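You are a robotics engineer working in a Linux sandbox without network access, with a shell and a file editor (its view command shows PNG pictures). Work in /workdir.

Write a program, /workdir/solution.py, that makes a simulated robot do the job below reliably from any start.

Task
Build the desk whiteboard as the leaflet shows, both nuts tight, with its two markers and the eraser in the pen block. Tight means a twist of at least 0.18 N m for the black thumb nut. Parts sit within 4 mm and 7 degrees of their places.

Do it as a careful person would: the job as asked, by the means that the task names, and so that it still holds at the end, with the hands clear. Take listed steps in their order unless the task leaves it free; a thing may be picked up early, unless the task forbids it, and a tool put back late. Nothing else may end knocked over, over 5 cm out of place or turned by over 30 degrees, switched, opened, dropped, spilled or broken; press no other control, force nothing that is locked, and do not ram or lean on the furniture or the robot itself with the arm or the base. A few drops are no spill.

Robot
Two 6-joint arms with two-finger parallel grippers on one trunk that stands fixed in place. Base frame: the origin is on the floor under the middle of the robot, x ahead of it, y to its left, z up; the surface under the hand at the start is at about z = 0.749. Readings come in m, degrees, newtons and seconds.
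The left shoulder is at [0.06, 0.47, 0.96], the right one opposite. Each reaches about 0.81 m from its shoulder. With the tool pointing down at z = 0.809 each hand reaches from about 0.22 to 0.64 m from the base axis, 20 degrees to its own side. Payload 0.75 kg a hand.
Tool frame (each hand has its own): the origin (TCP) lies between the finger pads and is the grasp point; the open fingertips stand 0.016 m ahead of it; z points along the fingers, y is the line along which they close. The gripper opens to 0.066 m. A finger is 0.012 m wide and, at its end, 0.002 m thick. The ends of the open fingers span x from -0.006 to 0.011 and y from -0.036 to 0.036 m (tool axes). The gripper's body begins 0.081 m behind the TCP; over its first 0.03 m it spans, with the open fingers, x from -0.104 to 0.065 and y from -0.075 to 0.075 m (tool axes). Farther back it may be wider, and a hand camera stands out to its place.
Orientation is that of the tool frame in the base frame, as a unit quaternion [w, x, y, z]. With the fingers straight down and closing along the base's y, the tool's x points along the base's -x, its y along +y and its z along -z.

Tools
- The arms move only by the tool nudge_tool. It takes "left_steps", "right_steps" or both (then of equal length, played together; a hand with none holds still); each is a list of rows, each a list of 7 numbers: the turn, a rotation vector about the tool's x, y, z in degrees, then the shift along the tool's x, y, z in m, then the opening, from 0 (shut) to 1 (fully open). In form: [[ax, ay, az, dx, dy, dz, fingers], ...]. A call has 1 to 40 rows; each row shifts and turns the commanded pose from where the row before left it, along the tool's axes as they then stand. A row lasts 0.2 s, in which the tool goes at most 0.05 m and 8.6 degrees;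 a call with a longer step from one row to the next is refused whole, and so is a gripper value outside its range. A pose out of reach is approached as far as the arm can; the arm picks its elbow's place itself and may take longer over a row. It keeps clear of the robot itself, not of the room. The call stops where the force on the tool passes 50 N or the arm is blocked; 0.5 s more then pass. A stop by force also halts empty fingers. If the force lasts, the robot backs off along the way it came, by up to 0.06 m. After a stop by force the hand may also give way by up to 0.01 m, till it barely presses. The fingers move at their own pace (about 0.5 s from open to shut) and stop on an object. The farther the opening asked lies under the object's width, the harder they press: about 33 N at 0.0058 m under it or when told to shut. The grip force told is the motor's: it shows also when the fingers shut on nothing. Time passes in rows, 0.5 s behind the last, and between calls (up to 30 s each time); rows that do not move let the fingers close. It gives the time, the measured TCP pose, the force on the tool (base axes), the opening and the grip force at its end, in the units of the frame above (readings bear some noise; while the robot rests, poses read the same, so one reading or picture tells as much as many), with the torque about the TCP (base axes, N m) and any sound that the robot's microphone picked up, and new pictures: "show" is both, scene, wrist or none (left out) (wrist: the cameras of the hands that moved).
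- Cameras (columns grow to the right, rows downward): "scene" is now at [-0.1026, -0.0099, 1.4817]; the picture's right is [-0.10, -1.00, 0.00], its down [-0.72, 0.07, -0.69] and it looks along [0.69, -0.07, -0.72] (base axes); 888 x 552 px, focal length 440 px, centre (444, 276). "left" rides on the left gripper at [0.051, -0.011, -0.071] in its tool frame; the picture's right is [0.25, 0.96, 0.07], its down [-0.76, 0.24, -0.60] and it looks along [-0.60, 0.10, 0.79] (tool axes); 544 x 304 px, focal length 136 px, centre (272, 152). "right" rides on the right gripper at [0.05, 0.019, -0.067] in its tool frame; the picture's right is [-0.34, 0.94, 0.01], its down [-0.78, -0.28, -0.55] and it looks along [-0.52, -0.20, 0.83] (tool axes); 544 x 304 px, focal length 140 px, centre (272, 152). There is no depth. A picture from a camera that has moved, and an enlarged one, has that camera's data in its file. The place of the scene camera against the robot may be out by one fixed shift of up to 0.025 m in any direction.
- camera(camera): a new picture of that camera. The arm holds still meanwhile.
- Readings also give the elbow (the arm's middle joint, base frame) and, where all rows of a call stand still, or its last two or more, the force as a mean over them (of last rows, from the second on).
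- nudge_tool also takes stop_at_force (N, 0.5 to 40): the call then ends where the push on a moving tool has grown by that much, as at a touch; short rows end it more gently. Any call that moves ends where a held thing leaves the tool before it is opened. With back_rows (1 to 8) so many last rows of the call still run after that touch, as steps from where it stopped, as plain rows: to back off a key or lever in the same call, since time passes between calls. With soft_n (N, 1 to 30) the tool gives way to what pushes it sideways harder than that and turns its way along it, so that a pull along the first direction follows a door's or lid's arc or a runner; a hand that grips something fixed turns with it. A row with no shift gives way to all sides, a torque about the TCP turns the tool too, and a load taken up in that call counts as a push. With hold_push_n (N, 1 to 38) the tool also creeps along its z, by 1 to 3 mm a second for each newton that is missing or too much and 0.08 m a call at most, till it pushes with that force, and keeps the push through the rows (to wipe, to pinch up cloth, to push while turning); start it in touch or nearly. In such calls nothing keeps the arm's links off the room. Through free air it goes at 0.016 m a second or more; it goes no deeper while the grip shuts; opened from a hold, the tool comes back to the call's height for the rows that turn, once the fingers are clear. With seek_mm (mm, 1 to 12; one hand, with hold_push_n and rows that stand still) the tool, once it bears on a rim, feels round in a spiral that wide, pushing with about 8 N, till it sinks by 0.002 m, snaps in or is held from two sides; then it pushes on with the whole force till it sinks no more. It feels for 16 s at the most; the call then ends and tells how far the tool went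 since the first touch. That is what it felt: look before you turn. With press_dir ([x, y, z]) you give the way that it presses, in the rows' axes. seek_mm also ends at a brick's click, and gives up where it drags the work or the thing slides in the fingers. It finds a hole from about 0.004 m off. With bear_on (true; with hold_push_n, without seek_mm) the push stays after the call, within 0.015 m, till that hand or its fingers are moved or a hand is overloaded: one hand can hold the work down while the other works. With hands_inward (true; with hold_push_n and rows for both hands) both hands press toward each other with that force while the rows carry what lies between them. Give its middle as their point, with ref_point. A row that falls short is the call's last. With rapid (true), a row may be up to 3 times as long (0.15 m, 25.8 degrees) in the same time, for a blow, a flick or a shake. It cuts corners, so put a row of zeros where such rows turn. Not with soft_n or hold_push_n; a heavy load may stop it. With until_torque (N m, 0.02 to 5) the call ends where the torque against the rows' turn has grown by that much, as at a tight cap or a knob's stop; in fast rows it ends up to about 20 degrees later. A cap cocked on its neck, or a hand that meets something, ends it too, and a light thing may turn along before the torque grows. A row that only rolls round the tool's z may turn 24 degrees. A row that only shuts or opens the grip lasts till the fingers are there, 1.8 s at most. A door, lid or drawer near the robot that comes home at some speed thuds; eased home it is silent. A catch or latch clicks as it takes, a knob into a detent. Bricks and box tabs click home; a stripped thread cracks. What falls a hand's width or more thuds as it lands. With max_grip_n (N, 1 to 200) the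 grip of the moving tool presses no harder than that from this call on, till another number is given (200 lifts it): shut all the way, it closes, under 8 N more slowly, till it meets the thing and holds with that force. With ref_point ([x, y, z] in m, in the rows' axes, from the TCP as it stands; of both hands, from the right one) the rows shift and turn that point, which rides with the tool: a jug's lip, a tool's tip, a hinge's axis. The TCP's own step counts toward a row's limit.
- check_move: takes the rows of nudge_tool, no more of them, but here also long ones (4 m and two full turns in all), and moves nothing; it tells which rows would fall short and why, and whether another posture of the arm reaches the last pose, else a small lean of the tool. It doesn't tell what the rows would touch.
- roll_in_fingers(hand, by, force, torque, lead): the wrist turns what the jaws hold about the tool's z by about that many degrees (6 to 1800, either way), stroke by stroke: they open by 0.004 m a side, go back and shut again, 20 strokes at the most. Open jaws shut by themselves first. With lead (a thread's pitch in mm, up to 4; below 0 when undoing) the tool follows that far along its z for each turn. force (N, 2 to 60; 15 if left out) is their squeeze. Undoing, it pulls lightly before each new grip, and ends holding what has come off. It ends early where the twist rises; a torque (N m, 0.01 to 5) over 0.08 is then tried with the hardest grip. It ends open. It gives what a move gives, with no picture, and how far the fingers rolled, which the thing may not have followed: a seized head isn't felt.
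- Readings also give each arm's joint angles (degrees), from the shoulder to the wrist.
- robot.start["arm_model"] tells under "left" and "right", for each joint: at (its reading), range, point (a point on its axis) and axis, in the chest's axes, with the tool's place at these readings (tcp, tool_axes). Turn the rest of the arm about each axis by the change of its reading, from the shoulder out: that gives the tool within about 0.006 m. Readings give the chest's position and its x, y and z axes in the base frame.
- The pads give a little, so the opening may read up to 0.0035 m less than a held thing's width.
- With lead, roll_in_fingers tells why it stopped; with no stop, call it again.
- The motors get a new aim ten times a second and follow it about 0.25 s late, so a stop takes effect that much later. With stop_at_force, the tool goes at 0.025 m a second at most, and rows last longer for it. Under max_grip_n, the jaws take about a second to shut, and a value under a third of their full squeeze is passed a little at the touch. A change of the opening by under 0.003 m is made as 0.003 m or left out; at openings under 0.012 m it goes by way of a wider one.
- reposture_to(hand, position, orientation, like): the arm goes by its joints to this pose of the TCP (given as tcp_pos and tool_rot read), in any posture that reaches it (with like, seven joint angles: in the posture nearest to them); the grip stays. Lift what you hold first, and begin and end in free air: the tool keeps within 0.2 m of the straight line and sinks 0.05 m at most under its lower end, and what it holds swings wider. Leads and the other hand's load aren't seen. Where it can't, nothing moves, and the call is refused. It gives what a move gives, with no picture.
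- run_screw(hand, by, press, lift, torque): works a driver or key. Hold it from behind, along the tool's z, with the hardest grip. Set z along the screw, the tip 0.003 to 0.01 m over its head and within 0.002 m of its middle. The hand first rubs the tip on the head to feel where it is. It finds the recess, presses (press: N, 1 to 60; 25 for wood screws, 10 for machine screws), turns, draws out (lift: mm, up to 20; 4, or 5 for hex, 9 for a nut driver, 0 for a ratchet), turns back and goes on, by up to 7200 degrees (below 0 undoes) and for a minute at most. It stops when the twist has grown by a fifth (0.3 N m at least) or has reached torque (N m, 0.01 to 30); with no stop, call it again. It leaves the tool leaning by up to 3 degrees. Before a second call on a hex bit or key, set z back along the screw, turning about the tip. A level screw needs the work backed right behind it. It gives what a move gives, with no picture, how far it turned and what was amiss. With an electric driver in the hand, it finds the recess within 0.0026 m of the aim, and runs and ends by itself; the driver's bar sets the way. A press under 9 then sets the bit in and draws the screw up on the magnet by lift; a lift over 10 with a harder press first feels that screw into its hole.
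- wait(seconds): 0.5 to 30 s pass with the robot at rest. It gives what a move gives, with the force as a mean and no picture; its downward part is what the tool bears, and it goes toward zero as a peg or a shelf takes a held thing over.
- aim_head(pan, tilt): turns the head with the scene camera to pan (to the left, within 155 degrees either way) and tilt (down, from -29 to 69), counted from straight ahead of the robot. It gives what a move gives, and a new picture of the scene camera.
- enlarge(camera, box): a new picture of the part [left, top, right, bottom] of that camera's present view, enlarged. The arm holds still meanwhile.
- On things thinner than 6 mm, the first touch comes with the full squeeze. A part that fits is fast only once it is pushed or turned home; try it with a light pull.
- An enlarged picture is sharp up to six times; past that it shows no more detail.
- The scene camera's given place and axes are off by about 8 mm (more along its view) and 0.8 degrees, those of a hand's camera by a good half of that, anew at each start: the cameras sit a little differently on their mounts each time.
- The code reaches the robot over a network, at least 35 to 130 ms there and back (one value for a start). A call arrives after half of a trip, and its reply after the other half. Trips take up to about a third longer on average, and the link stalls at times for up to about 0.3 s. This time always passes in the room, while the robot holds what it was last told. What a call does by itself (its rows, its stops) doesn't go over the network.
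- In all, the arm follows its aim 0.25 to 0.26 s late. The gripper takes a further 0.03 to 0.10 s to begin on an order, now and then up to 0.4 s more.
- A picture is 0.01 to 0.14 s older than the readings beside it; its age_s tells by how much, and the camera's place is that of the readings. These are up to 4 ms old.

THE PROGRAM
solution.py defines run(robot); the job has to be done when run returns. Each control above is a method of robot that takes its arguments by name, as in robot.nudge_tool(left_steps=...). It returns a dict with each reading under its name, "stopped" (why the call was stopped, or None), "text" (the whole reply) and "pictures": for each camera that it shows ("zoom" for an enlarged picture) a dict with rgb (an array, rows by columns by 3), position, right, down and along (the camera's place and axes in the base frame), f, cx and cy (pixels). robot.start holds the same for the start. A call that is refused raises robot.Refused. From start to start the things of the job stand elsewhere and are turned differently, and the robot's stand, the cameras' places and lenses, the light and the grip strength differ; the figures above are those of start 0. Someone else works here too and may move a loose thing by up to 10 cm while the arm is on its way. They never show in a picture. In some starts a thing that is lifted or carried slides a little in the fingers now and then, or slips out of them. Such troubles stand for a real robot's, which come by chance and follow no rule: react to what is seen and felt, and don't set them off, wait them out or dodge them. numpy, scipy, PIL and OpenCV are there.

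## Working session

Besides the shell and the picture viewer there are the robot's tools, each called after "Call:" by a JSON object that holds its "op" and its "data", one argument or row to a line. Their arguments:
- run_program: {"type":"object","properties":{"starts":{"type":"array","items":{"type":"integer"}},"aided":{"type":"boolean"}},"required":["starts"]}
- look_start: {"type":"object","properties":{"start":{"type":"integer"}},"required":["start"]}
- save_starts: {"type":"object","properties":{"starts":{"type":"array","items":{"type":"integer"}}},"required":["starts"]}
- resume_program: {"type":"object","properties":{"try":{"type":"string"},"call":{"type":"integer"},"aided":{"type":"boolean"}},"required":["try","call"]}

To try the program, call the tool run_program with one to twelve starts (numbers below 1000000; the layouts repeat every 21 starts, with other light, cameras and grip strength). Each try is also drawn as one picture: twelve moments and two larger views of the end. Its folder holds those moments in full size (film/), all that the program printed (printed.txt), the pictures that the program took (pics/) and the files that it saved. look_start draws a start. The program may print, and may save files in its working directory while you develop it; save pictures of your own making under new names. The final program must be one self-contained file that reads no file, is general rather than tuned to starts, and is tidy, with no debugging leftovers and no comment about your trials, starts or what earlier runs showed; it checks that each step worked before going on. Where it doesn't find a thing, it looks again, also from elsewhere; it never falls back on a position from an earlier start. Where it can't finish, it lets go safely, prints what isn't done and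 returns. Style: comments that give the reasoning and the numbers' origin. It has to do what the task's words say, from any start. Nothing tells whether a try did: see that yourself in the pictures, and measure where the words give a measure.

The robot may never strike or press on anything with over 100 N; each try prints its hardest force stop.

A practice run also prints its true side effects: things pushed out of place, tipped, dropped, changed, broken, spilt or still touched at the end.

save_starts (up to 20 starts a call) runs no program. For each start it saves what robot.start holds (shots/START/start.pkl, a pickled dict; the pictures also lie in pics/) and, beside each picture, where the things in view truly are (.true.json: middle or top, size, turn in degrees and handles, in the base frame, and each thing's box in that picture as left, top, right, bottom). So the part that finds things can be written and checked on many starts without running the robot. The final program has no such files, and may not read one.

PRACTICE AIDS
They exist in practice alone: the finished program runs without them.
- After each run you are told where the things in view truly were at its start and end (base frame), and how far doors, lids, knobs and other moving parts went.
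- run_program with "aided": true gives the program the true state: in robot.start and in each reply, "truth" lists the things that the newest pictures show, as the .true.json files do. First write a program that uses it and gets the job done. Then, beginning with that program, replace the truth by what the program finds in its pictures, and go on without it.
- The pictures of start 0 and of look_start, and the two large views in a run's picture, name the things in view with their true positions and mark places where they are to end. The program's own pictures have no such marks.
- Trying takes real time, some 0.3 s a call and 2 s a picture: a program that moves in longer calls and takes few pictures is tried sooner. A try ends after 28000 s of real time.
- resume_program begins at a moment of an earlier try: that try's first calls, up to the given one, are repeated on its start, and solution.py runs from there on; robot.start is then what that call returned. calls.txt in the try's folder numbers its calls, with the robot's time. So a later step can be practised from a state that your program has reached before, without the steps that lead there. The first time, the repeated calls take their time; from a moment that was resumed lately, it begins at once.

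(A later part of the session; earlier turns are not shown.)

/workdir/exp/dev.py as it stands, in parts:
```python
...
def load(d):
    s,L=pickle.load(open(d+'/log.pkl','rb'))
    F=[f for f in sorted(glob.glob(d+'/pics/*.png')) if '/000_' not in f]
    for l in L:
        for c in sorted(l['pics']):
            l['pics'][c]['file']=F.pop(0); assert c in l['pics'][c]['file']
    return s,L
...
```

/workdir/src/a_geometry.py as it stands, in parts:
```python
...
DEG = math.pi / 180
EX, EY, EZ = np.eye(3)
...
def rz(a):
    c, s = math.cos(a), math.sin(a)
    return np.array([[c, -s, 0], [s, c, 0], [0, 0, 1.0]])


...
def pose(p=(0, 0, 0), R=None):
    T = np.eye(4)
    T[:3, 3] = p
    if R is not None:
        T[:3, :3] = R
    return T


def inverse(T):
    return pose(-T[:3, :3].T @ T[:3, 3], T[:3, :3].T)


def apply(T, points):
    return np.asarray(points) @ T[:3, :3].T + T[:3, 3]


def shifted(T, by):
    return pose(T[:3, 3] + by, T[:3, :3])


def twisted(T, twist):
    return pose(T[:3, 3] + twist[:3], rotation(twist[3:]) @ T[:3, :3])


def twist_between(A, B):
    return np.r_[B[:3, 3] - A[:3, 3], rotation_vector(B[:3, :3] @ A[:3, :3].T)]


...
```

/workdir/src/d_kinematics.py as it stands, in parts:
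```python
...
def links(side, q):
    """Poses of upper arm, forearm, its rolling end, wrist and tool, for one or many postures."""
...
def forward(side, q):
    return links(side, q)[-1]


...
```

```bash
cd /workdir && cat src/c_kit.py src/d_kinematics.py src/e_arm.py
```

```text
# ----------------------------------------------------------------------------
# The kit, measured from enlarged pictures. All parts share one scale, a few
# percent off these figures, which is measured anew on the board. Each part's
# frame lies as in the finished whiteboard: origin in the middle of its
# underside, x away from the robot, y to the left, z up. The foot's frame, with
# z = 0 on the framing board, is the one that places are given in.
# ----------------------------------------------------------------------------
PLATE, SOCKET_TOP, FRAME_X, POST_Y, STUD_Y = 16.0, 42.0, 35.0, 120.0, 123.0
POST_BODY, POST_LENGTH, SPAN = 195.4, 218.4, 232.4
RAIL, CORK, PANEL, BAR = 14.0, 35.0, 105.0, 12.0
PIN_X, PIN_Y, PIN_TOP = -36.0, 88.0, 34.0
BLOCK, PEG, BOARD = 28.0, 9.0, 9.0
HOLE_YS, POCKET_Y = (56.0, 16.0), -39.3
POST_TOP = PLATE + POST_BODY
SIDES = (1, -1)


def foot_shape(shape):
    shape.box(0, 0, 0, PLATE, 130, 300, 3.7)
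    for side in SIDES:
        shape.box(FRAME_X, side * POST_Y, PLATE, SOCKET_TOP, 29, 29)
        shape.opening(FRAME_X, side * POST_Y, SOCKET_TOP, 21.5, 21.5)
        shape.rod(PIN_X, side * PIN_Y, PLATE, PIN_TOP - 1.6, 4)


def board_shape(shape):
    shape.box(-60, 0, -BOARD, 0, 320, 760, 1.7)
    for x in (40, -40):                                 # holders of the posts
        shape.box(x, 350, 0, 26, 31.3, 31.3)
        shape.opening(x, 350, 26, 22, 22)
    for x in (-120, -185):                              # holders of the markers
        shape.box(x, 350, 0, 28, 30, 30)
        shape.ring(x, 350, 28, 7.9)
    for x in (10, -130):                                # bearers under the rails and the bar
        shape.box(x, 240, 0, 10, 9.6, 140)
    for x, y, side in itertools.product((20, -140), (-270, -335), SIDES):
        shape.box(x, y + side * 8.5, 0, 13.5, 24, 10)   # slots of the cork and the panel
    shape.box(-188, -170, 0, 14, 23.5, 83.5)            # holder of the sign


def post_shape(shape):
    # The groove faces -y. It is 7 wide and opens to 10.2 at the top.
    def section(half):
        return [(9, -9), (9, 9), (-9, 9), (-9, -9), (-half, -9), (-half, -3), (half, -3), (half, -9)]

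    shape.outline(section(5.1), POST_BODY)
    shape.outline(section(3.5), 0)
    for x, y in section(3.5):
        shape.edge((x, y, 0), (x, y, POST_BODY - 2))
    shape.solid(0, 3, 0, POST_BODY, 18, 12)
    for side in SIDES:
        shape.solid(side * 6.25, -6, 0, POST_BODY - 1, 5.5, 6)
    shape.rod(0, STUD_Y - POST_Y, POST_BODY, POST_LENGTH - 1.2, 3, rings=(0,))
    shape.ring(0, STUD_Y - POST_Y, POST_LENGTH, 2)


def rail_shape(shape):
    shape.box(0, 0, 0, RAIL, RAIL, 220.8)
    for side in SIDES:
        shape.box(0, side * (SPAN + 220.8) / 4, 0, RAIL, 5.9, (SPAN - 220.8) / 2)


def cork_shape(shape):
    shape.box(0, 0, 0, CORK, 6, SPAN)


def panel_shape(shape):
    shape.box(0, 0, 0, PANEL, 6, SPAN)


def bar_shape(shape):
    shape.box(0, 0, 0, BAR, 20, 272)
    for y, side, z in itertools.product((30, STUD_Y), SIDES, (0, BAR)):
        shape.ring(0, side * y, z, 4.5)


def sign_shape(shape):
    shape.box(0, 0, PEG, 36, 12.3, 90.2, 1.6)
    for side in SIDES:
        shape.rod(0, side * 30, 0, PEG, 3, rings=(0,))


def nut_shape(shape):
    shape.rod(0, 0, 3, 15, 13)
    shape.rod(0, 0, 0, 3, 8, rings=(0,))
    for z in (0, 15):
        shape.ring(0, 0, z, 3.25)


def block_shape(shape):
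    shape.box(0, 0, 0, BLOCK, 36, 200)
    for side, z in itertools.product(SIDES, (0, BLOCK)):
        shape.ring(0, side * PIN_Y, z, 4.7)
    for y in HOLE_YS:
        shape.ring(0, y, BLOCK, 7.1)
    shape.opening(0, POCKET_Y, BLOCK, 30.4, 63)


def marker_shape(shape):
    shape.rod(0, 0, 0, 68, 6.45, rings=(0,))
    shape.rod(0, 0, 68, 112, 6.9)


def eraser_shape(shape):
    shape.box(0, 0, 7, 32, 25.6, 59.6, 1.9)
    shape.box(0, 0, 0, 7, 25.4, 58.6)


def made(recipe, scale):
    shape = Shape(scale)
    recipe(shape)
    return shape.done()


# ----------------------------------------------------------------------------
# The arms: waist, shoulder, elbow and a wrist whose three axes meet. Lengths
# and ranges are those of robot.start["arm_model"].
# ----------------------------------------------------------------------------
UPPER, FORE, WRIST, CRANK = 305.85, 300.0, 199.7, 11.227 * DEG
LOW = np.array([-175, -104, 2, -175, -105, -175]) * DEG
HIGH = np.array([175, 70, 178, 175, 126, 175]) * DEG
LEVER = np.array([700, 700, 500, 200, 260, 150.0])     # mm that the hand and its load move per radian


def about(axis, angles):
    c, s = np.cos(angles), np.sin(angles)
    R = np.zeros(c.shape + (3, 3))
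    i, j = (axis + 1) % 3, (axis + 2) % 3
    R[..., axis, axis] = 1
    R[..., i, i] = R[..., j, j] = c
    R[..., j, i], R[..., i, j] = s, -s
    return R


def poses(p, R):
    T = np.zeros(R.shape[:-2] + (4, 4))
    T[..., :3, :3], T[..., :3, 3], T[..., 3, 3] = R, p, 1
    return T


def shoulder(side):
    return np.array([60.0, 470.0 * side, 960.0])


def links(side, q):
    """Poses of upper arm, forearm, its rolling end, wrist and tool, for one or many postures."""
    waist = about(2, q[..., 0])
    upper = waist @ about(1, q[..., 1])
    fore = waist @ about(1, q[..., 1] + q[..., 2])
    rolled = fore @ about(2, q[..., 3])
    bent = rolled @ about(1, q[..., 4])
    elbow = shoulder(side) + upper @ (UPPER * ry(CRANK)[:, 2])
    wrist = elbow + FORE * fore[..., 2]
    return [poses(shoulder(side), upper), poses(elbow, fore), poses(wrist, rolled), poses(wrist, bent),
            poses(wrist + WRIST * bent[..., 2], bent @ about(2, q[..., 5]))]


def forward(side, q):
    return links(side, q)[-1]


def joint_twists(side, q):
    """Column j: the tool's twist per radian of joint j."""
    upper, fore, rolled, bent, tool = links(side, q)
    axes = np.array([EZ, upper[:3, 1], fore[:3, 1], rolled[:3, 2], bent[:3, 1], tool[:3, 2]])
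    points = np.array([T[:3, 3] for T in (upper, upper, fore, rolled, bent, tool)])
    return np.vstack([np.cross(axes, tool[:3, 3] - points).T, axes.T])


def backward(side, T, flip):
    """Joint angles for one or many tool poses, with the wrist bent one way (flip 1) or the other (-1)."""
    w = T[..., :3, 3] - WRIST * T[..., :3, 2] - shoulder(side)
    cosine = np.clip(((w * w).sum(-1) - UPPER ** 2 - FORE ** 2) / (2 * UPPER * FORE), -1, 1)
    elbow = np.arccos(cosine)
    lean = np.arctan2(np.hypot(w[..., 0], w[..., 1]), w[..., 2]) - np.arctan2(FORE * np.sin(elbow), UPPER + FORE * cosine)
    waist = np.arctan2(w[..., 1], w[..., 0])
    M = np.swapaxes(about(2, waist) @ about(1, lean + elbow), -1, -2) @ T[..., :3, :3]
    return np.stack([waist, lean - CRANK, elbow + CRANK, np.arctan2(flip * M[..., 1, 2], flip * M[..., 0, 2]),
                     flip * np.arccos(np.clip(M[..., 2, 2], -1, 1)),
                     np.arctan2(flip * M[..., 2, 1], -flip * M[..., 2, 0])], -1)


def ease(q):
    """Degrees to spare before a joint's end, a straight elbow or a straight wrist (where control is lost)."""
    spare = np.minimum(q - LOW, HIGH - q).min(-1) / DEG
    return np.minimum(spare, np.minimum((q[..., 2] - CRANK) / DEG - 8, np.abs(q[..., 4]) / DEG - 6))


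# ----------------------------------------------------------------------------
# Room. Everything is a set of boxes (middles, axes, half sizes).
# ----------------------------------------------------------------------------
def spans(*rows):
    """Boxes (middle, half sizes) from rows of x0, x1, y0, y1, z0, z1."""
    low, high = np.array(rows, float)[:, ::2], np.array(rows, float)[:, 1::2]
    return np.hstack([(low + high) / 2, np.abs(high - low) / 2])


def grown(hulls, by):
    return hulls + np.array([0, 0, 0, by, by, by])


# The gripper, measured from pictures and checked against the figures of the task.
PALM = spans((-22, 20, -78, 78, -100, -74), (-38, 30, -30, 30, -140, -96), (-120, -38, -30, 30, -140, -96),
             (38, 65, -32, 32, -98, -64), (18, 42, -25, 25, -110, -85))
FINGER = ((-5, 10, 0, 6, 8, 16), (-9, 13, 0.5, 13, -4, 8), (-17, 17, 2, 21, -22, -4), (-28, 28, 4, 27, -75, -22))
ARM_HULLS = [spans((-35, 80, -40, 40, -20, 330)), spans((-35, 35, -40, 40, -30, 200)),
             spans((-32, 32, -60, 60, -100, 25)), spans((-32, 32, -32, 32, 0, 65))]


def fingers(gap):
    return spans(*[(x0, x1, side * (gap / 2 + y0), side * (gap / 2 + y1), z0, z1)
                   for x0, x1, y0, y1, z0, z1 in FINGER for side in SIDES])


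def hand_hulls(gap):
    # The far parts of the hand and arm are known less well than the fingertips, so they count as bigger.
    return np.vstack([fingers(gap), grown(PALM, 3)])


def placed(T, hulls):
    R = np.broadcast_to(T[..., None, :3, :3], T.shape[:-2] + (len(hulls), 3, 3))
    return T[..., None, :3, 3] + hulls[:, :3] @ np.swapaxes(T[..., :3, :3], -1, -2), R, hulls[:, 3:]


def joined(sets):
    return tuple(np.concatenate([s[k] for s in sets], axis) for k, axis in enumerate((-2, -3, -2)))


def boxes_of(bodies):
    return joined([placed(b.T, b.shape.hulls) for b in bodies])


def box_gaps(a, b):
    """Distances of pairs of boxes along the axis that parts them best (below 0: they overlap)."""
    (ca, Ra, ha), (cb, Rb, hb) = a, b
    R = np.swapaxes(Ra, 1, 2) @ Rb
    t = np.einsum("nji,nj->ni", Ra, cb - ca)
    A = np.abs(R)
    gap = np.full(len(t), -np.inf)
    for faces in (np.abs(t) - ha - np.einsum("nik,nk->ni", A, hb),
                  np.abs(np.einsum("nik,ni->nk", R, t)) - hb - np.einsum("nik,ni->nk", A, ha)):
        gap = np.maximum(gap, np.linalg.norm(np.maximum(faces, 0), axis=1) + np.minimum(faces.max(1), 0))
    i, j = [1, 2, 0], [2, 0, 1]
    edges = (np.abs(t[:, j, None] * R[:, i] - t[:, i, None] * R[:, j]) - ha[:, i, None] * A[:, j]
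             - ha[:, j, None] * A[:, i] - hb[:, None, i] * A[:, :, j] - hb[:, None, j] * A[:, :, i])
    sine = np.sqrt(np.maximum(1 - R * R, 1e-9))
    return np.maximum(gap, np.where(sine > 0.02, edges / sine, -np.inf).max((1, 2)))


def clearance(moving, fixed, enough=30.0):
    """For each of the n sets of moving boxes, its distance from the fixed ones, up to enough."""
    middles, axes, halves = moving
    middles, axes = middles.reshape(-1, len(halves), 3), axes.reshape(-1, len(halves), 3, 3)
    radius = np.linalg.norm(halves, axis=1)
    result = np.full(len(middles), float(enough))
    turn = fixed[1].transpose(1, 0, 2).reshape(3, -1).astype(np.float32)
    origin = np.einsum("mji,mj->mi", fixed[1], fixed[0]).astype(np.float32)
    for first in range(0, len(middles), 100):
        chunk = middles[first:first + 100].astype(np.float32)
        out = np.abs((chunk @ turn).reshape(chunk.shape[:2] + (-1, 3)) - origin) - fixed[2].astype(np.float32)
        np.maximum(out, 0, out=out)
        n, k, m = np.nonzero(np.einsum("nkmi,nkmi->nkm", out, out) < ((radius + enough) ** 2)[:, None])
        n += first
        if len(n):
            np.minimum.at(result, n, box_gaps((middles[n, k], axes[n, k], halves[k]), [part[m] for part in fixed]))
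    return result


def surroundings(scale):
    """Keep-out boxes in the foot's frame: desk, leaning leaflet, desk things behind and left, cabinet."""
    return spans((-600, 900, -900, 1200, -200, -BOARD * scale), (135, 500, -150, 360, -10, 25),
                 (150, 500, -150, 360, 0, 70), (175, 500, -150, 360, 0, 140), (215, 500, -150, 360, 0, 280),
                 (260, 600, -900, 1200, 0, 170), (-300, 600, 440, 1200, -10, 30), (-250, 600, -1200, -510, -10, 130),
                 (470, 600, -1200, 1200, 0, 900))


# The robot's own deck, the turrets of the arms and the mast of the head (base frame).
TRUNK = spans((-300, 182, -650, 650, 740, 838), (-40, 150, 385, 555, 830, 990), (-40, 150, -555, -385, 830, 990),
              (-300, 0, -120, 120, 830, 1600))


def route(start, goal, free, tries=400):
    """Joint-space corners from start to goal, or None; free(a, b) tells whether a straight leg is clear."""
    if free(start, goal):
        return [start, goal]
    trees = [([start], [0]), ([goal], [0])]

    def nearest(tree, q):
        return int(np.argmin((((np.array(tree[0]) - q) * LEVER) ** 2).sum(1)))

    def branch(tree, k):
        return [tree[0][k]] + (branch(tree, tree[1][k]) if k else [])

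    for n in range(tries):
        this, other = trees[n % 2], trees[1 - n % 2]
        # The clutter is on the desk, so aim mostly at postures with the shoulder drawn back and up.
        aim = start + RANDOM.uniform(-0.1, 1.1) * (goal - start)
        aim += RANDOM.normal(size=6) * np.array([15, 10, 15, 25, 20, 25]) * DEG * (0.5 + n / 100)
        aim[1] -= RANDOM.uniform(0, 45) * DEG
        k = nearest(this, np.clip(aim, LOW + 0.1, HIGH - 0.1))
        step = np.clip(aim, LOW + 0.1, HIGH - 0.1) - this[0][k]
        q = this[0][k] + step * min(1, RANDOM.uniform(60, 400) / norm(step * LEVER))
        if q[2] < CRANK + 10 * DEG or not free(this[0][k], q):
            continue
        this[0].append(q)
        this[1].append(k)
        j = nearest(other, q)
        if free(q, other[0][j]):
            path = branch(this, len(this[0]) - 1)[::-1] + branch(other, j)
            path = path[::-1] if n % 2 else path
            short = [0]
            while short[-1] < len(path) - 1:
                short.append(next(k for k in range(len(path) - 1, short[-1], -1)
                                  if k == short[-1] + 1 or free(path[short[-1]], path[k])))
            return [path[k] for k in short]
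    return None


class Arm:
    """One arm: its command, its readings and where its hand truly is."""

    def __init__(self, robot, name):
        self.robot, self.name = robot, name
        self.side = 1 if name == "left" else -1
        self.aim = self.from_readings(robot.start["arm_model"][name]["at"])
        self.opening = 1.0
        self.hand = Body(name + " hand")
        self.note(robot.start)
        view = camera_pose(robot.start["pictures"][name])
        self.mount = inverse(forward(self.side, self.aim)) @ view
        self.camera = Body(name, None, self.mount, self.hand)

    def from_readings(self, angles):
        return np.array(angles)[[0, 1, 3, 4, 5, 6]] * np.array([-self.side, 1, 1, -self.side, 1, -self.side]) * DEG

    def to_readings(self, q):
        angles = q / DEG * np.array([-self.side, 1, 1, -self.side, 1, -self.side])
        return np.insert(angles, 2, 0).tolist()

    def note(self, reply):
        # Joints read to 0.1 degrees (1 mm at the hand), the tool's place to 0.1 mm: use both.
        q = self.from_readings(reply[self.name + "_joint angles"])
        w, x, y, z = reply[self.name + "_tool_rot"]
        told = pose(1000 * np.array(reply[self.name + "_tcp_pos"]), Rotation.from_quat([x, y, z, w]).as_matrix())
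        J, weight = joint_twists(self.side, q), 1 / np.r_[[0.1] * 3, [0.06 * DEG] * 3] ** 2
        miss = twist_between(forward(self.side, q), told)
        self.q = q + np.linalg.solve((J.T * weight) @ J + np.eye(6) / (0.04 * DEG) ** 2, J.T @ (weight * miss))
        self.gap = 1000 * reply[self.name + "_finger_gap"]
        self.force = np.array(reply[self.name + "_ft_force"])
        self.torque = np.array(reply[self.name + "_ft_torque"])
        self.hand.T = forward(self.side, self.q)

    def send(self, postures, opening=None, **options):
        """One row of nudge_tool for each posture."""
        if opening is not None:
            self.opening = opening
        for first in range(0, len(postures), 40):
            rows, last = [], forward(self.side, self.aim)
            for q in postures[first:first + 40]:
                step = inverse(last) @ forward(self.side, q)
                last = last @ step
                rows.append(np.r_[rotation_vector(step[:3, :3]) / DEG, step[:3, 3] / 1000, self.opening].tolist())
            reply = self.robot.nudge_tool(**{self.name + "_steps": rows}, **options)
            self.aim = q
            self.note(reply)
            if reply["stopped"]:
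                break
        return reply

    def leg(self, a, b, pace):
        """Postures along a straight leg in joint space, eased in and out; pace 1 is a row's limit."""
        t = np.linspace(0, 1, 41)
        T = forward(self.side, a + t[:, None] * (b - a))
        turn = np.arccos(np.clip((np.einsum("nij,nij->n", T[1:, :3, :3], T[:-1, :3, :3]) - 1) / 2, -1, 1))
        shift = np.linalg.norm(np.diff(T[:, :3, 3], axis=0), axis=1)
        rows = np.r_[0, np.cumsum(np.maximum(np.maximum(shift / 47, turn / (8 * DEG)), np.abs(b - a).max() / 40 / (14 * DEG)))]
        n = int(math.ceil(rows[-1] / pace + 1.2))
        speed = np.minimum(1, np.minimum(np.arange(n) + 1, n - np.arange(n)) / 2.5)
        return [a + s * (b - a) for s in np.interp(np.cumsum(speed) / speed.sum() * rows[-1], rows, t)]

    def reposture(self, q):
        T = forward(self.side, q)
        x, y, z, w = Rotation.from_matrix(T[:3, :3]).as_quat().tolist()
        reply = self.robot.reposture_to(hand=self.name, position=(T[:3, 3] / 1000).tolist(),
                                        orientation=[w, x, y, z], like=self.to_readings(q))
        self.aim = q
        self.note(reply)


def camera_pose(data):
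    u, _, v = np.linalg.svd(np.column_stack([data["right"], data["down"], data["along"]]))
    return pose(1000 * np.array(data["position"]), u @ v)
```

```bash
cd /workdir && cat exp/devrun.py exp/dev.py exp/e5.py exp/cal1.py exp/cal2.py src/plot.py; ls runs shots start0/pics
```

```text
import pickle,time,os,json
np.set_printoptions(precision=2,suppress=True,linewidth=200)
class Logged:
    def __init__(s,robot): s._r=robot;s.start=robot.start;s.Refused=robot.Refused;s.log=[];s.tag='';s.extra={}
    def __getattr__(s,name):
        f=getattr(s._r,name)
        def call(**k):
            t0=time.time();r=f(**k)
            s.log.append(dict(n=len(s.log)+1,name=name,tag=s.tag,args=k,extra=dict(s.extra),r={a:b for a,b in r.items() if a!='pictures'},dt=time.time()-t0,pics={c:{a:b for a,b in p.items() if a!='rgb'} for c,p in r.get('pictures',{}).items()}))
            if r.get('stopped'): print('stopped',name,r['stopped'])
            return r
        return call
    def save(s): pickle.dump(({a:({c:{x:y for x,y in p.items() if x!='rgb'} for c,p in b.items()} if a=='pictures' else b) for a,b in s.start.items()},s.log),open('log.pkl','wb'))
KIND={'grooved post':'post','cross rail':'rail','cork strip':'cork','white panel':'panel','top bar':'bar','yellow sign':'sign','pen block':'block','slim blue marker':'marker','slim red marker':'marker','green eraser':'eraser','black thumb nut':'nut'}
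def true_world(T):
    f=[t for t in T if 'foot' in t['name']][0];sc=[t for t in T if 'framing' in t['name']][0]['size'][0]/.76
    F=pose([f['centre'][0]*1000,f['centre'][1]*1000,f['foot_top_z'][0]*1000],rz((f['yaw']+90)*DEG))
    foot=Body('foot',made(foot_shape,sc),F);B=[foot,Body('board',made(board_shape,sc),None,foot)]
    for t in T:
        if t['name'] in KIND and t['tilt']<2:
            k=KIND[t['name']];B.append(Body(k,made(globals()[k+'_shape'],sc),pose([t['centre'][0]*1e3,t['centre'][1]*1e3,t['foot_top_z'][0]*1e3],rz((t['yaw']+(-90 if k=='post' else 90))*DEG))))
    return sc,B
import sys,glob,json,pickle,time,os
sys.path.insert(0,'/workdir/src');sys.path.insert(0,'/workdir/exp')
from plot import panel,grid
for _f in sorted(glob.glob('/workdir/src/[a-h]_*.py')): exec(compile(open(_f).read(),_f,'exec'))
np.set_printoptions(precision=2,suppress=True,linewidth=200)
def load(d):
    s,L=pickle.load(open(d+'/log.pkl','rb'))
    F=[f for f in sorted(glob.glob(d+'/pics/*.png')) if '/000_' not in f]
    for l in L:
        for c in sorted(l['pics']):
            l['pics'][c]['file']=F.pop(0); assert c in l['pics'][c]['file']
    return s,L
def pdata(l):
    p=dict(list(l['pics'].values())[0]);p['rgb']=cv2.imread(p['file'])[...,::-1];return p
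def camT(p):
    u,_,v=np.linalg.svd(np.array([p['right'],p['down'],p['along']]).T);return pose(np.array(p['position'])*1000,u@v)
def truth(s,L):
    T=[]
    for r in [s]+[l['r'] for l in L]:
        for t in r.get('truth',[]):
            if 'size' in t and not any(t['name']==u['name'] and t['centre']==u['centre'] for u in T): T.append(t)
    return T
def draw(fit,pic,k=1,gamma=0.7):
    im=np.clip(255*(pic.rgb[...,::-1]/255.)**gamma,0,255).astype(np.uint8);im=cv2.resize(im,None,fx=k,fy=k,interpolation=cv2.INTER_CUBIC)
    for p in fit.probes:
        if p.picture is pic:
            for uv,a in zip(p.uv,p.agreement()):
                cv2.circle(im,tuple(int(x) for x in np.rint(((uv+.5)*k-.5)*8)),8,(0,255,0) if a>.5 else (0,200,255) if a>.2 else (0,0,255),-1,cv2.LINE_AA,3)
    return im
def rect(pic,T,x0,x1,y0,y1,z,k=6,step=10):
    # view of plane z (frame T): x up, y left
    Y,X=np.meshgrid(np.arange(y1,y0,-1/k),np.arange(x1,x0,-1/k))
    uv,_=pic.project(apply(T,np.stack([X,Y,X*0+z],-1)))
    im=cv2.remap(pic.rgb[...,::-1],uv.astype('f4'),None,cv2.INTER_CUBIC);im=np.clip(255*(np.clip(im,0,255)/255.)**0.6,0,255).astype(np.uint8)
    for x in range(int(x0//step*step),int(x1)+1,step):
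        cv2.putText(im,str(x),(0,int((x1-x)*k)),0,.33,(255,255,0))
        for y in range(int(y0//step*step),int(y1)+1,step): cv2.circle(im,(int((y1-y)*k),int((x1-x)*k)),1,(0,0,255),-1)
    for y in range(int(y0//step*step),int(y1)+1,step): cv2.putText(im,str(y),(int((y1-y)*k)-8,10),0,.33,(255,255,0))
    return im
RUNS={int(d.split('start')[1]):d for d in glob.glob('/workdir/runs/00[89]_*')}
def scene_run(n):
    s,L=load(RUNS[n]);T=truth(s,L);f=[t for t in T if 'foot' in t['name']][0];sc=[t for t in T if 'framing' in t['name']][0]['size'][0]/.76
    F=pose([f['centre'][0]*1000,f['centre'][1]*1000,f['foot_top_z'][0]*1000],rz((f['yaw']+90)*DEG))
    P=[l for l in L if l['pics']];cam=Body('scene',None,camT(pdata(P[0])))
    return sc,F,T,cam,[Picture(pdata(l),cam) for l in P]
exec(open('/workdir/exp/devrun.py').read())
def arm_boxes(side,Q,gap=66):
    L=links(side,Q);return joined([placed(T,grown(h,8)) for T,h in zip(L[1:],ARM_HULLS[1:])]+[placed(L[4],hand_hulls(gap))])
def run(robot):
    R=Logged(robot);sc,B=true_world(robot.start['truth']);F=B[0].T
    arms=[Arm(R,'left'),Arm(R,'right')];rng=np.random.default_rng(int(F[0,3]))
    def go(a,q,pace=.9):
        o=[b for b in arms if b is not a][0]
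        fixed=joined([boxes_of(B),placed(F,surroundings(sc)),placed(np.eye(4),TRUNK),arm_boxes(o.side,o.q)])
        def free(x,y):
            n=int(np.abs(y-x)@LEVER/25)+2
            return clearance(arm_boxes(a.side,x+np.linspace(0,1,n)[1:,None]*(y-x)),fixed,26).min()>25
        if not free(q,q): return False
        t0=time.time();path=route(a.aim,q,free,60)
        if path is None: return False
        rows=sum([a.leg(x,y,pace) for x,y in zip(path,path[1:])],[])
        r=a.send(rows)
        print(a.name,len(path),len(rows),'%.1f'%r['t'],'q',q/DEG,'err',(a.q-q)/DEG,'minq4 %.0f'%(np.abs(np.array(rows)[:,4]).min()/DEG))
        if np.abs(a.q-q).max()>8*DEG: a.reposture(q);print('  fixed',(a.q-q)/DEG)
        return True
    park=lambda a:np.array([a.side*20,-35,100,0,80,0])*DEG
    for a in arms: go(a,park(a))
    r=R.aim_head(pan=math.degrees(math.atan2(F[1,3],F[0,3]+100)),tilt=47);cam=Body('scene',None,camera_pose(r['pictures']['scene']));w=Picture(r['pictures']['scene'],cam)
    def zoom(name,pic,P,z):
        u=np.clip(pic.project(apply(F,P))[0],pic.size/z/2,pic.size-pic.size/z/2);return R.enlarge(camera=name,box=np.r_[u-pic.size/z/2,u+pic.size/z/2].tolist())
    zoom('scene',w,[-60,0,30],1.7)
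    for y in (200,-200): zoom('scene',w,[-60,y,30],3)
    for a in arms:
        n=0
        while n<26:
            tgt=apply(F,[rng.uniform(-150,50),a.side*rng.uniform(-120,300),0])
            az=math.atan2(tgt[1]-470*a.side,tgt[0]-60)+rng.normal()*.7
            Rr=rz(az)@ry(math.pi-rng.uniform(0,85)*DEG)@rz(rng.uniform(-3,3))
            T=pose(tgt+[0,0,rng.uniform(70,260)],Rr)
            C=T@a.mount;look=C[:3,2]
            if look[2]>-.5: continue
            hit=apply(inverse(F),C[:3,3]-look*(C[2,3]-F[2,3])/look[2])
            if not(-220<hit[0]<120 and abs(hit[1])<330): continue
            q=backward(a.side,T,rng.choice([1,1,-1]))
            if ease(q)<5 or not go(a,q): continue
            n+=1;R.tag='cal';R.extra=dict(hand=a.name,aim=a.aim,q=a.q)
            r=R.wait(seconds=.5);a.note(r);R.extra['q']=a.q
            R.camera(camera=a.name);R.enlarge(camera=a.name,box=[136,20,408,172]);R.tag=''
        go(a,park(a))
    R.save()
exec(open('/workdir/exp/dev.py').read())
def handshape(gap):
    s=Shape();s.boxes=[np.r_[h,0] for h in fingers(gap)];return s.done()
out={};ims=[]
for n in (8,5,15):
    s,L=load(f'runs/010_start{n}');sc,B=true_world(s['truth']);P=[l for l in L if l['pics']]
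    cam=Body('scene',None,camera_pose(pdata(P[0])));SP=[Picture(pdata(l),cam) for l in P[:4]]
    Fit(SP[1:2],B,B,{cam:spread(15,1.2)},tries=24);f=Fit(SP[2:],B,B,{cam:spread(3,.3)})
    for b in B[2:]: Fit(SP[2:],[b],B,{b:spread([1,1,.05],[.1,.1,.6])},tries=4)
    D=[]
    for l,l2 in zip(P[4::2],P[5::2]):
        h=l['extra']['hand'];sd=1 if h=='left' else -1;q=l['extra']['q']
        a=np.array(s['arm_model'][h]['at'])[[0,1,3,4,5,6]]*[-sd,1,1,-sd,1,-sd]*DEG
        mount=inverse(forward(sd,a))@camera_pose(s['pictures'][h])
        C=camera_pose(pdata(l));hand=Body('hand',handshape(66),C@inverse(mount),margin=3);c=Body(h,None,mount,hand)
        p1,p2=Picture(pdata(l),c),Picture(pdata(l2),c);t0=time.time()
        Fit([p1],B,B+[hand],{hand:spread(9,3)},tries=30,rounds=3,spacing=6)
        f=Fit([p1,p2],B,B+[hand],{hand:spread(2,.5)},tries=4,spacing=7)
        e=twist_between(C@inverse(mount),hand.T);R=hand.T[:3,:3]
        print(n,h[0],'sup %.2f %d'%f.support(),'%.1fs'%(time.time()-t0),e[:3],R.T@e[3:]/DEG,'q',np.rint(q/DEG))
        D.append(dict(side=sd,q=q,aim=l['extra']['aim'],mount=mount,C=c.T,Cread=C,sup=f.support()[0],cov=f.cov))
        if len(D)%13==0: ims+=[draw(f,p1),draw(f,p2)]
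    out[n]=D
pickle.dump(out,open('exp/cal.pkl','wb'));grid(ims[:16],4,'v/p.png')
exec(open('/workdir/exp/dev.py').read())
from scipy.optimize import least_squares
out=pickle.load(open('exp/cal.pkl','rb'))
def grav(side,q):
    L=links(side,q);pts=[(apply(L[0],[20,0,200]),.8),(apply(L[1],[0,0,130]),.35),(apply(L[2],[0,0,-50]),.4),(apply(L[4],[-10,0,-110]),.8)]
    ax=[EZ,L[0][:3,1],L[1][:3,1],L[2][:3,2],L[3][:3,1],L[4][:3,2]];o=[L[0],L[0],L[1],L[2],L[3],L[4]];first=[0,0,1,2,3,3]
    return np.array([sum(np.cross(p-o[j][:3,3],[0,0,-m*9.81e-3])@ax[j] for p,m in pts[first[j]:]) for j in range(6)])
def model(x,d,use):
    g=d['g'];q=d['q']+x[3:9]*DEG
    if 'f' in use: q=q+x[15:21]*g*DEG
    if 'b' in use: q=q+x[21:27]*np.tanh((d['q']-d['aim'])/DEG/.1)*DEG
    if 's' in use: q=q+x[27:33]*(d['q']-np.array([0,.3,1.6,0,1,0]))*DEG
    if 'h' in use: q=q+(x[33:39]*np.sin(d['q'])+x[39:45]*np.cos(d['q']))*DEG
    if 'H' in use: q=q+(x[45:51]*np.sin(2*d['q'])+x[51:57]*np.cos(2*d['q']))*DEG
    if 'g' in use: q=q+x[57:63]*np.tanh(g/.03)*DEG
    T=shifted(forward(d['side'],q),x[:3])
    if 't' in use: T=turned_about(T,shoulder(d['side']),rotation(np.r_[x[63:65],0]*DEG))
    return T@twisted(d['mount'],np.r_[x[9:12],x[12:15]*DEG])
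sd=np.r_[[3]*3,[1,1,1,2,2,4],[4]*3,[.5]*3,[1]*6,[.3]*6,[1]*6,[1]*12,[.5]*12,[.3]*6,[.5]*2]
for use in sys.argv[1:]:
  print('==',use)
  for n in out:
    for side in (1,-1):
        D=[d for d in out[n] if d['side']==side and d['sup']>.55]
        for d in D: d['g']=grav(side,d['q'])
        def res(x,raw=False):
            E=np.array([twist_between(model(x,d,use)@inverse(d['mount']),d['C']@inverse(d['mount'])) for d in D]);E[:,3:]/=DEG
            return E if raw else np.r_[(E/[.6,.6,.6,.15,.15,.15]).ravel(),x/sd]
        x=least_squares(res,np.zeros(65),loss='soft_l1').x;E=res(x,True)
        print(n,side,len(D),'rms',np.sqrt((E**2).mean(0)))
        if use==sys.argv[-1]:
            print('   base',x[:3],'off',x[3:9],'he',x[9:15],x[63:]);
            print('  ',*[f'{k} {x[i:i+6]}' for k,i in (('f',15),('b',21),('s',27),('h',33),('h',39),('H',45),('H',51),('g',57)) if k in use])
import numpy as np,cv2
COL=[(200,60,0),(0,0,220),(0,150,0),(160,0,160),(0,150,200),(90,90,90)]
def panel(series,w=420,h=260,title='',line=True):
    im=np.full((h,w,3),255,np.uint8)
    xs=np.concatenate([np.asarray(s[0],float) for s in series]);ys=np.concatenate([np.asarray(s[1],float) for s in series])
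    x0,x1,y0,y1=xs.min(),xs.max()+1e-9,ys.min(),ys.max()+1e-9
    T=lambda x,y:(int(45+(x-x0)/(x1-x0)*(w-55)),int(h-20-(y-y0)/(y1-y0)*(h-40)))
    if y0<0<y1: cv2.line(im,T(x0,0),T(x1,0),(200,200,200))
    for c,(x,y) in zip(COL*9,series):
        P=[T(a,b) for a,b in zip(x,y)]
        for p in P: cv2.circle(im,p,2,c,-1)
        if line: cv2.polylines(im,[np.array(P)],False,c)
    for t,p in((f'{y1:.3g}',(0,24)),(f'{y0:.3g}',(0,h-20)),(f'{x0:.4g}',(45,h-4)),(f'{x1:.4g}',(w-50,h-4)),(title,(w//3,12))): cv2.putText(im,t,p,0,0.4,(0,0,0))
    return im
def grid(ims,n,path):
    h=max(i.shape[0] for i in ims);w=max(i.shape[1] for i in ims)
    G=np.full((h*((len(ims)+n-1)//n),w*n,3),255,np.uint8)
    for k,i in enumerate(ims): G[k//n*h:k//n*h+i.shape[0],k%n*w:k%n*w+i.shape[1]]=i
    cv2.imwrite(path,G)
runs:
002_start0
003_start0
005_start0
006_start3
007_start8
008_start0
008_start1
008_start10
008_start11
008_start2
008_start3
008_start4
008_start5
008_start6
008_start7
008_start8
008_start9
009_start12
009_start14
009_start15
009_start16
009_start17
009_start18
009_start19
009_start34
010_start15
010_start5
010_start8
011_start15
011_start5
012_start5

shots:
0
1
10
11
12
14
15
16
17
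18
19
2
21
22
3
34
4
5
6
7
8
9

start0/pics:
000_left.json
000_left.png
000_right.json
000_right.png
000_scene.json
000_scene.png
```

View /workdir/start0/pics/000_scene.png

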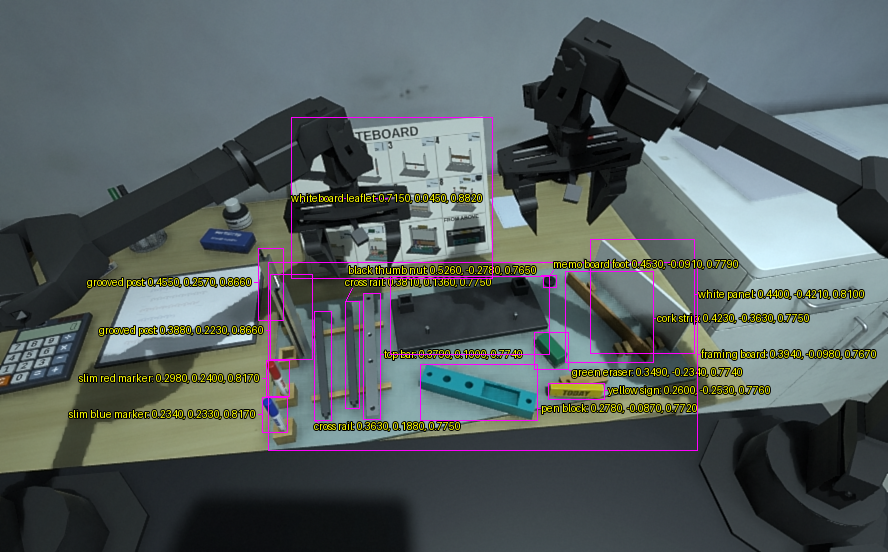

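```bash
cd /workdir && export OMP_NUM_THREADS=1 && cat > exp/cal4.py <<'EOF'
exec(open('/workdir/exp/dev.py').read())
from scipy.optimize import least_squares
out=pickle.load(open('exp/cal.pkl','rb'))
for own in (0.01,3):
  for n in out:
    D=[d for d in out[n] if d['sup']>.55]
    sd=np.r_[[20]*3,2,3,[1,1,1,3,2,3],[4]*3,[.4]*3,[own]*3,[1,1,1,3,2,3],[4]*3,[.4]*3,[own]*3]
    def res(x,raw=False):
        E=[]
        for d in D:
            y=x[5:20] if d['side']>0 else x[20:]
            M=shifted(forward(d['side'],d['q']+y[:6]*DEG),y[12:15])@twisted(d['mount'],np.r_[y[6:9],y[9:12]*DEG])
            o=np.array([500,0,755.]);C=d['C'];C=pose(o+x[:3]+rz(x[3]*DEG)@(C[:3,3]-o)*(1+x[4]/100),rz(x[3]*DEG)@C[:3,:3])
            E.append(twist_between(M@inverse(d['mount']),C@inverse(d['mount'])))
        E=np.array(E);E[:,3:]/=DEG
        return E if raw else np.r_[(E/[.6,.6,.6,.15,.15,.15]).ravel(),x/sd]
    x=least_squares(res,np.zeros(35),loss='soft_l1').x;E=res(x,True)
    print(own,n,len(D),'rms',np.sqrt((E**2).mean(0)),'world',x[:5]);print('   ',x[5:20],'\n   ',x[20:])
# lag
def grav(side,q):
    L=links(side,q);pts=[(apply(L[0],[20,0,200]),.8),(apply(L[1],[0,0,130]),.35),(apply(L[2],[0,0,-50]),.4),(apply(L[4],[-10,0,-110]),.8)]
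    ax=[EZ,L[0][:3,1],L[1][:3,1],L[2][:3,2],L[3][:3,1],L[4][:3,2]];o=[L[0],L[0],L[1],L[2],L[3],L[4]];first=[0,0,1,2,3,3]
    return np.array([sum(np.cross(p-o[j][:3,3],[0,0,-m*9.81e-3])@ax[j] for p,m in pts[first[j]:]) for j in range(6)])
for n in out:
    for side in (1,-1):
        D=[d for d in out[n] if d['side']==side]
        s=''
        for j in range(6):
            R=[(grav(side,b['q'])[j],np.sign(b['aim'][j]-a['aim'][j]),(b['q'][j]-b['aim'][j])/DEG) for a,b in zip(D,D[1:]) if abs(b['aim'][j]-a['aim'][j])>4*DEG and abs(b['q']-b['aim']).max()<3*DEG]
            R=np.array(R);A=np.c_[R[:,0],R[:,1]];w=np.ones(len(R))
            for it in range(20):
                c=np.linalg.solve((A.T*w)@A+1e-3*np.eye(2),(A.T*w)@R[:,2]);r=R[:,2]-A@c;w=1/(1+(r/.15)**2)
            s+=' | g%.1f a%.2f d%.2f r%.2f'%(abs(R[:,0]).mean(),*c,np.median(abs(r))*1.5)
        print(n,side,s)
EOF
python3 exp/cal4.py; cat exp/e7.py; python3 - <<'EOF'
import pickle
s,L=pickle.load(open('/workdir/runs/010_start5/log.pkl','rb'))
print(L[0]['r']['text']); print([k for k in L[0]['r']]); print(s['truth'][:3])
EOF
```

```text
0.01 8 52 rms [0.4  0.31 0.36 0.1  0.12 0.05] world [ 0.96 -1.48  0.05  0.07 -0.1 ]
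    [-0.08  0.02 -0.27 -0.57 -0.66  3.66 -1.59 -5.69 -0.4   0.23 -0.16  0.07 -0.    0.    0.  ] 
    [-0.37  0.04 -0.05  0.13  0.26  0.56 -8.09 -2.99  0.35  0.07  0.    0.02  0.   -0.   -0.  ]
0.01 5 52 rms [0.66 0.42 0.39 0.12 0.17 0.07] world [ 2.04  1.36 -0.96  0.63  0.2 ]
    [-0.23  0.25 -0.29  1.32  0.23  1.82  0.41  2.48 -1.22  0.6  -0.52  0.01  0.   -0.   -0.  ] 
    [ 1.65  0.13 -0.12 -3.85 -1.49 -2.66 -0.5   1.41 -2.23  0.06  0.31 -0.05 -0.    0.    0.  ]
0.01 15 50 rms [0.67 0.55 0.45 0.13 0.19 0.08] world [ 1.92  3.17 -1.21 -0.1   0.2 ]
    [-0.45  0.23 -0.13  2.4   0.17 -1.84 -2.07 -1.1   3.74 -0.16 -0.21 -0.01  0.   -0.   -0.  ] 
    [ 2.04  0.02 -0.03 -4.19 -1.99  0.89  2.35  3.13  0.27 -0.25 -0.34 -0.   -0.    0.    0.  ]
3 8 52 rms [0.38 0.28 0.35 0.1  0.12 0.05] world [ 0.97 -1.32 -0.28  0.1  -0.04]
    [-0.09  0.11 -0.36 -0.56 -0.67  3.63 -1.58 -5.69 -0.13  0.24 -0.16  0.07 -0.23  0.56  0.32] 
    [-0.3   0.06 -0.09  0.13  0.27  0.6  -8.05 -3.03  0.23  0.07  0.    0.02  0.21 -0.53 -0.31]
3 5 52 rms [0.59 0.35 0.37 0.11 0.17 0.06] world [2.16 0.74 0.44 0.56 0.  ]
    [-0.17  0.06 -0.12  1.33  0.26  1.93  0.27  2.48 -1.31  0.55 -0.5   0.01  0.49 -1.93  0.16] 
    [ 1.44 -0.02  0.03 -3.82 -1.46 -2.81 -0.45  1.46 -2.93  0.08  0.31 -0.05 -0.54  1.9  -0.17]
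3 15 50 rms [0.58 0.46 0.42 0.13 0.18 0.08] world [ 2.06  2.67 -0.13 -0.11  0.06]
    [-0.37  0.11 -0.    2.4   0.2  -1.78 -2.02 -1.13  3.28 -0.21 -0.2  -0.01  0.27 -1.86 -0.03] 
    [ 1.86 -0.16  0.17 -4.18 -1.99  0.73  2.2   3.21 -0.04 -0.18 -0.31 -0.   -0.32  1.77  0.03]
8 1  | g0.0 a0.00 d-0.17 r0.11 | g8.2 a0.07 d-0.72 r0.23 | g3.9 a-0.02 d0.01 r0.40 | g0.2 a-0.05 d-0.20 r0.43 | g0.2 a0.50 d0.03 r0.32 | g0.0 a3.09 d-0.31 r0.43
8 -1  | g0.0 a0.00 d-0.05 r0.21 | g5.4 a0.01 d-0.47 r0.18 | g3.3 a0.05 d-0.37 r0.30 | g0.1 a-1.38 d-0.02 r0.51 | g0.1 a-0.38 d-0.12 r0.38 | g0.0 a-3.83 d-0.26 r0.49
5 1  | g0.0 a0.00 d-0.13 r0.15 | g7.6 a0.07 d-0.73 r0.27 | g3.5 a-0.07 d-0.31 r0.17 | g0.2 a0.07 d-0.44 r0.38 | g0.2 a0.91 d0.05 r0.31 | g0.0 a-1.49 d-0.13 r0.33
5 -1  | g0.0 a0.00 d-0.12 r0.13 | g7.7 a0.07 d-0.77 r0.25 | g3.8 a-0.01 d-0.44 r0.56 | g0.1 a-1.10 d0.03 r0.48 | g0.2 a0.35 d-0.07 r0.27 | g0.0 a0.50 d-0.19 r0.23
15 1  | g0.0 a0.00 d-0.16 r0.09 | g7.4 a0.08 d-0.67 r0.23 | g3.6 a-0.05 d-0.28 r0.16 | g0.2 a0.04 d-0.19 r0.22 | g0.2 a0.81 d-0.18 r0.16 | g0.0 a3.54 d-0.08 r0.17
15 -1  | g0.0 a0.00 d-0.09 r0.09 | g7.6 a0.02 d-0.64 r0.25 | g3.7 a0.08 d-0.30 r0.19 | g0.2 a-0.31 d-0.09 r0.44 | g0.2 a-0.02 d-0.16 r0.22 | g0.0 a3.56 d-0.10 r0.30
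def run(robot):
    R=Logged(robot);arms=[Arm(R,'left'),Arm(R,'right')];out=open('out.txt','w');rng=np.random.default_rng(1)
    park=lambda a:np.array([a.side*10,-25,100,0,80,0])*DEG
    for a in arms: a.send(a.leg(a.aim,park(a),.9))
    a=arms[0];T=pose([480,20,1050],rz(-70*DEG)@ry(math.pi-50*DEG)@rz(30*DEG));q=backward(1,T,1);a.reposture(q)
    def err(): e=twist_between(forward(1,a.aim),a.hand.T);return np.r_[e[:3],e[3:]/DEG]
    def series(name,f,n=8):
        E=[]
        for i in range(n): f(i);E.append(err())
        E=np.array(E);print(name,'mean',E.mean(0),'sd',E.std(0),file=out);out.flush();DATA[name]=E
    DATA={};back=np.array([.9,2.5,-1.8,1.6,-1.4,1.6])*DEG
    series('same',lambda i:a.send([q-k*back for k in (1,1,.5,.15,0)]))
    series('zero',lambda i:a.send([q]),6)
    series('zero5',lambda i:a.send([q]*5),6)
    def vary(prof,**k):
        def f(i):
            t=q+rng.normal(size=6)*.15*DEG;a.send([t-x*back for x in prof],**k)
        return f
    series('vary',vary((1,1,.5,.15,0)))
    series('vary hold',vary((1,1,.5,.15,0,0,0,0)))
    series('slow',vary([1,1]+list(np.linspace(1,0,16))))
    series('slowF',vary((1,1,.5,.15,0),stop_at_force=40))
    def rep(i):
        t=q+rng.normal(size=6)*.15*DEG;a.send([t-back]*2);a.reposture(t)
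    series('repost',rep)
    a.send([q-k*back for k in (1,1,.5,.15,0)])
    for ax,st in ((2,-.7),(0,.7),(1,.7),(5,.2*DEG)):
        series('ramp%d'%ax,lambda i:a.send([backward(1,twisted(forward(1,a.aim),np.eye(6)[ax]*st),1)]),22)
    pickle.dump(DATA,open('data.pkl','wb'));R.save()
t: 3.1
left_tcp_pos: [0.3074, 0.5609, 1.2022]
left_tool_rot: [0.293, -0.17, 0.94, 0.044]
left_ft_force: [5.3, 0.9, 8.2]
left_ft_torque: [0.01, 0.3, 0.07]
left_finger_gap: 0.0661
left_grip_force: 0.0
left_joint angles: [-21.2, -34.6, 0.0, 99.8, 1.4, 80.5, -0.5]
left_elbow: [-0.053, 0.4259, 1.2411]
right_tcp_pos: [0.3347, -0.1073, 1.032]
right_tool_rot: [-0.005, -0.002, 1.0, -0.005]
right_ft_force: [-1.4, -0.6, -0.9]
right_ft_torque: [-0.05, -0.13, -0.01]
right_finger_gap: 0.0661
right_grip_force: 0.0
right_joint angles: [52.8, 19.9, 0.0, 68.2, 0.1, 92.8, 52.6]
right_elbow: [0.156, -0.3441, 1.2222]
left joints allow a turn about the tool's z of: [170.0, -170.0]
chest position: [0.0001, -0.0001, 0.9601]
chest axes: [[1.0, 0.0, 0.0], [0.0, 1.0, 0.0], [0.0, 0.0, 1.0]]
head pan, tilt: [-1.9, 47.3]
['stopped', 'text', 't', 'left_tcp_pos', 'left_tool_rot', 'left_ft_force', 'left_ft_torque', 'left_finger_gap', 'left_grip_force', 'left_joint angles', 'left_elbow', 'right_tcp_pos', 'right_tool_rot', 'right_ft_force', 'right_ft_torque', 'right_finger_gap', 'right_grip_force', 'right_joint angles', 'right_elbow', "left joints allow a turn about the tool's z of", 'chest position', 'chest axes', 'head pan, tilt', 'truth']
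[{'name': 'grooved post', 'centre': [0.592, 0.334, 0.859], 'size': [0.018, 0.018, 0.217], 'yaw': 176.0, 'tilt': 0, 'foot_top_z': [0.751, 0.967]}, {'name': 'grooved post', 'centre': [0.513, 0.339, 0.859], 'size': [0.018, 0.018, 0.217], 'yaw': 174.0, 'tilt': 0, 'foot_top_z': [0.751, 0.967]}, {'name': 'cross rail', 'centre': [0.488, 0.292, 0.768], 'size': [0.23, 0.014, 0.014], 'yaw': 180.0, 'tilt': 0, 'foot_top_z': [0.761, 0.774]}]
```

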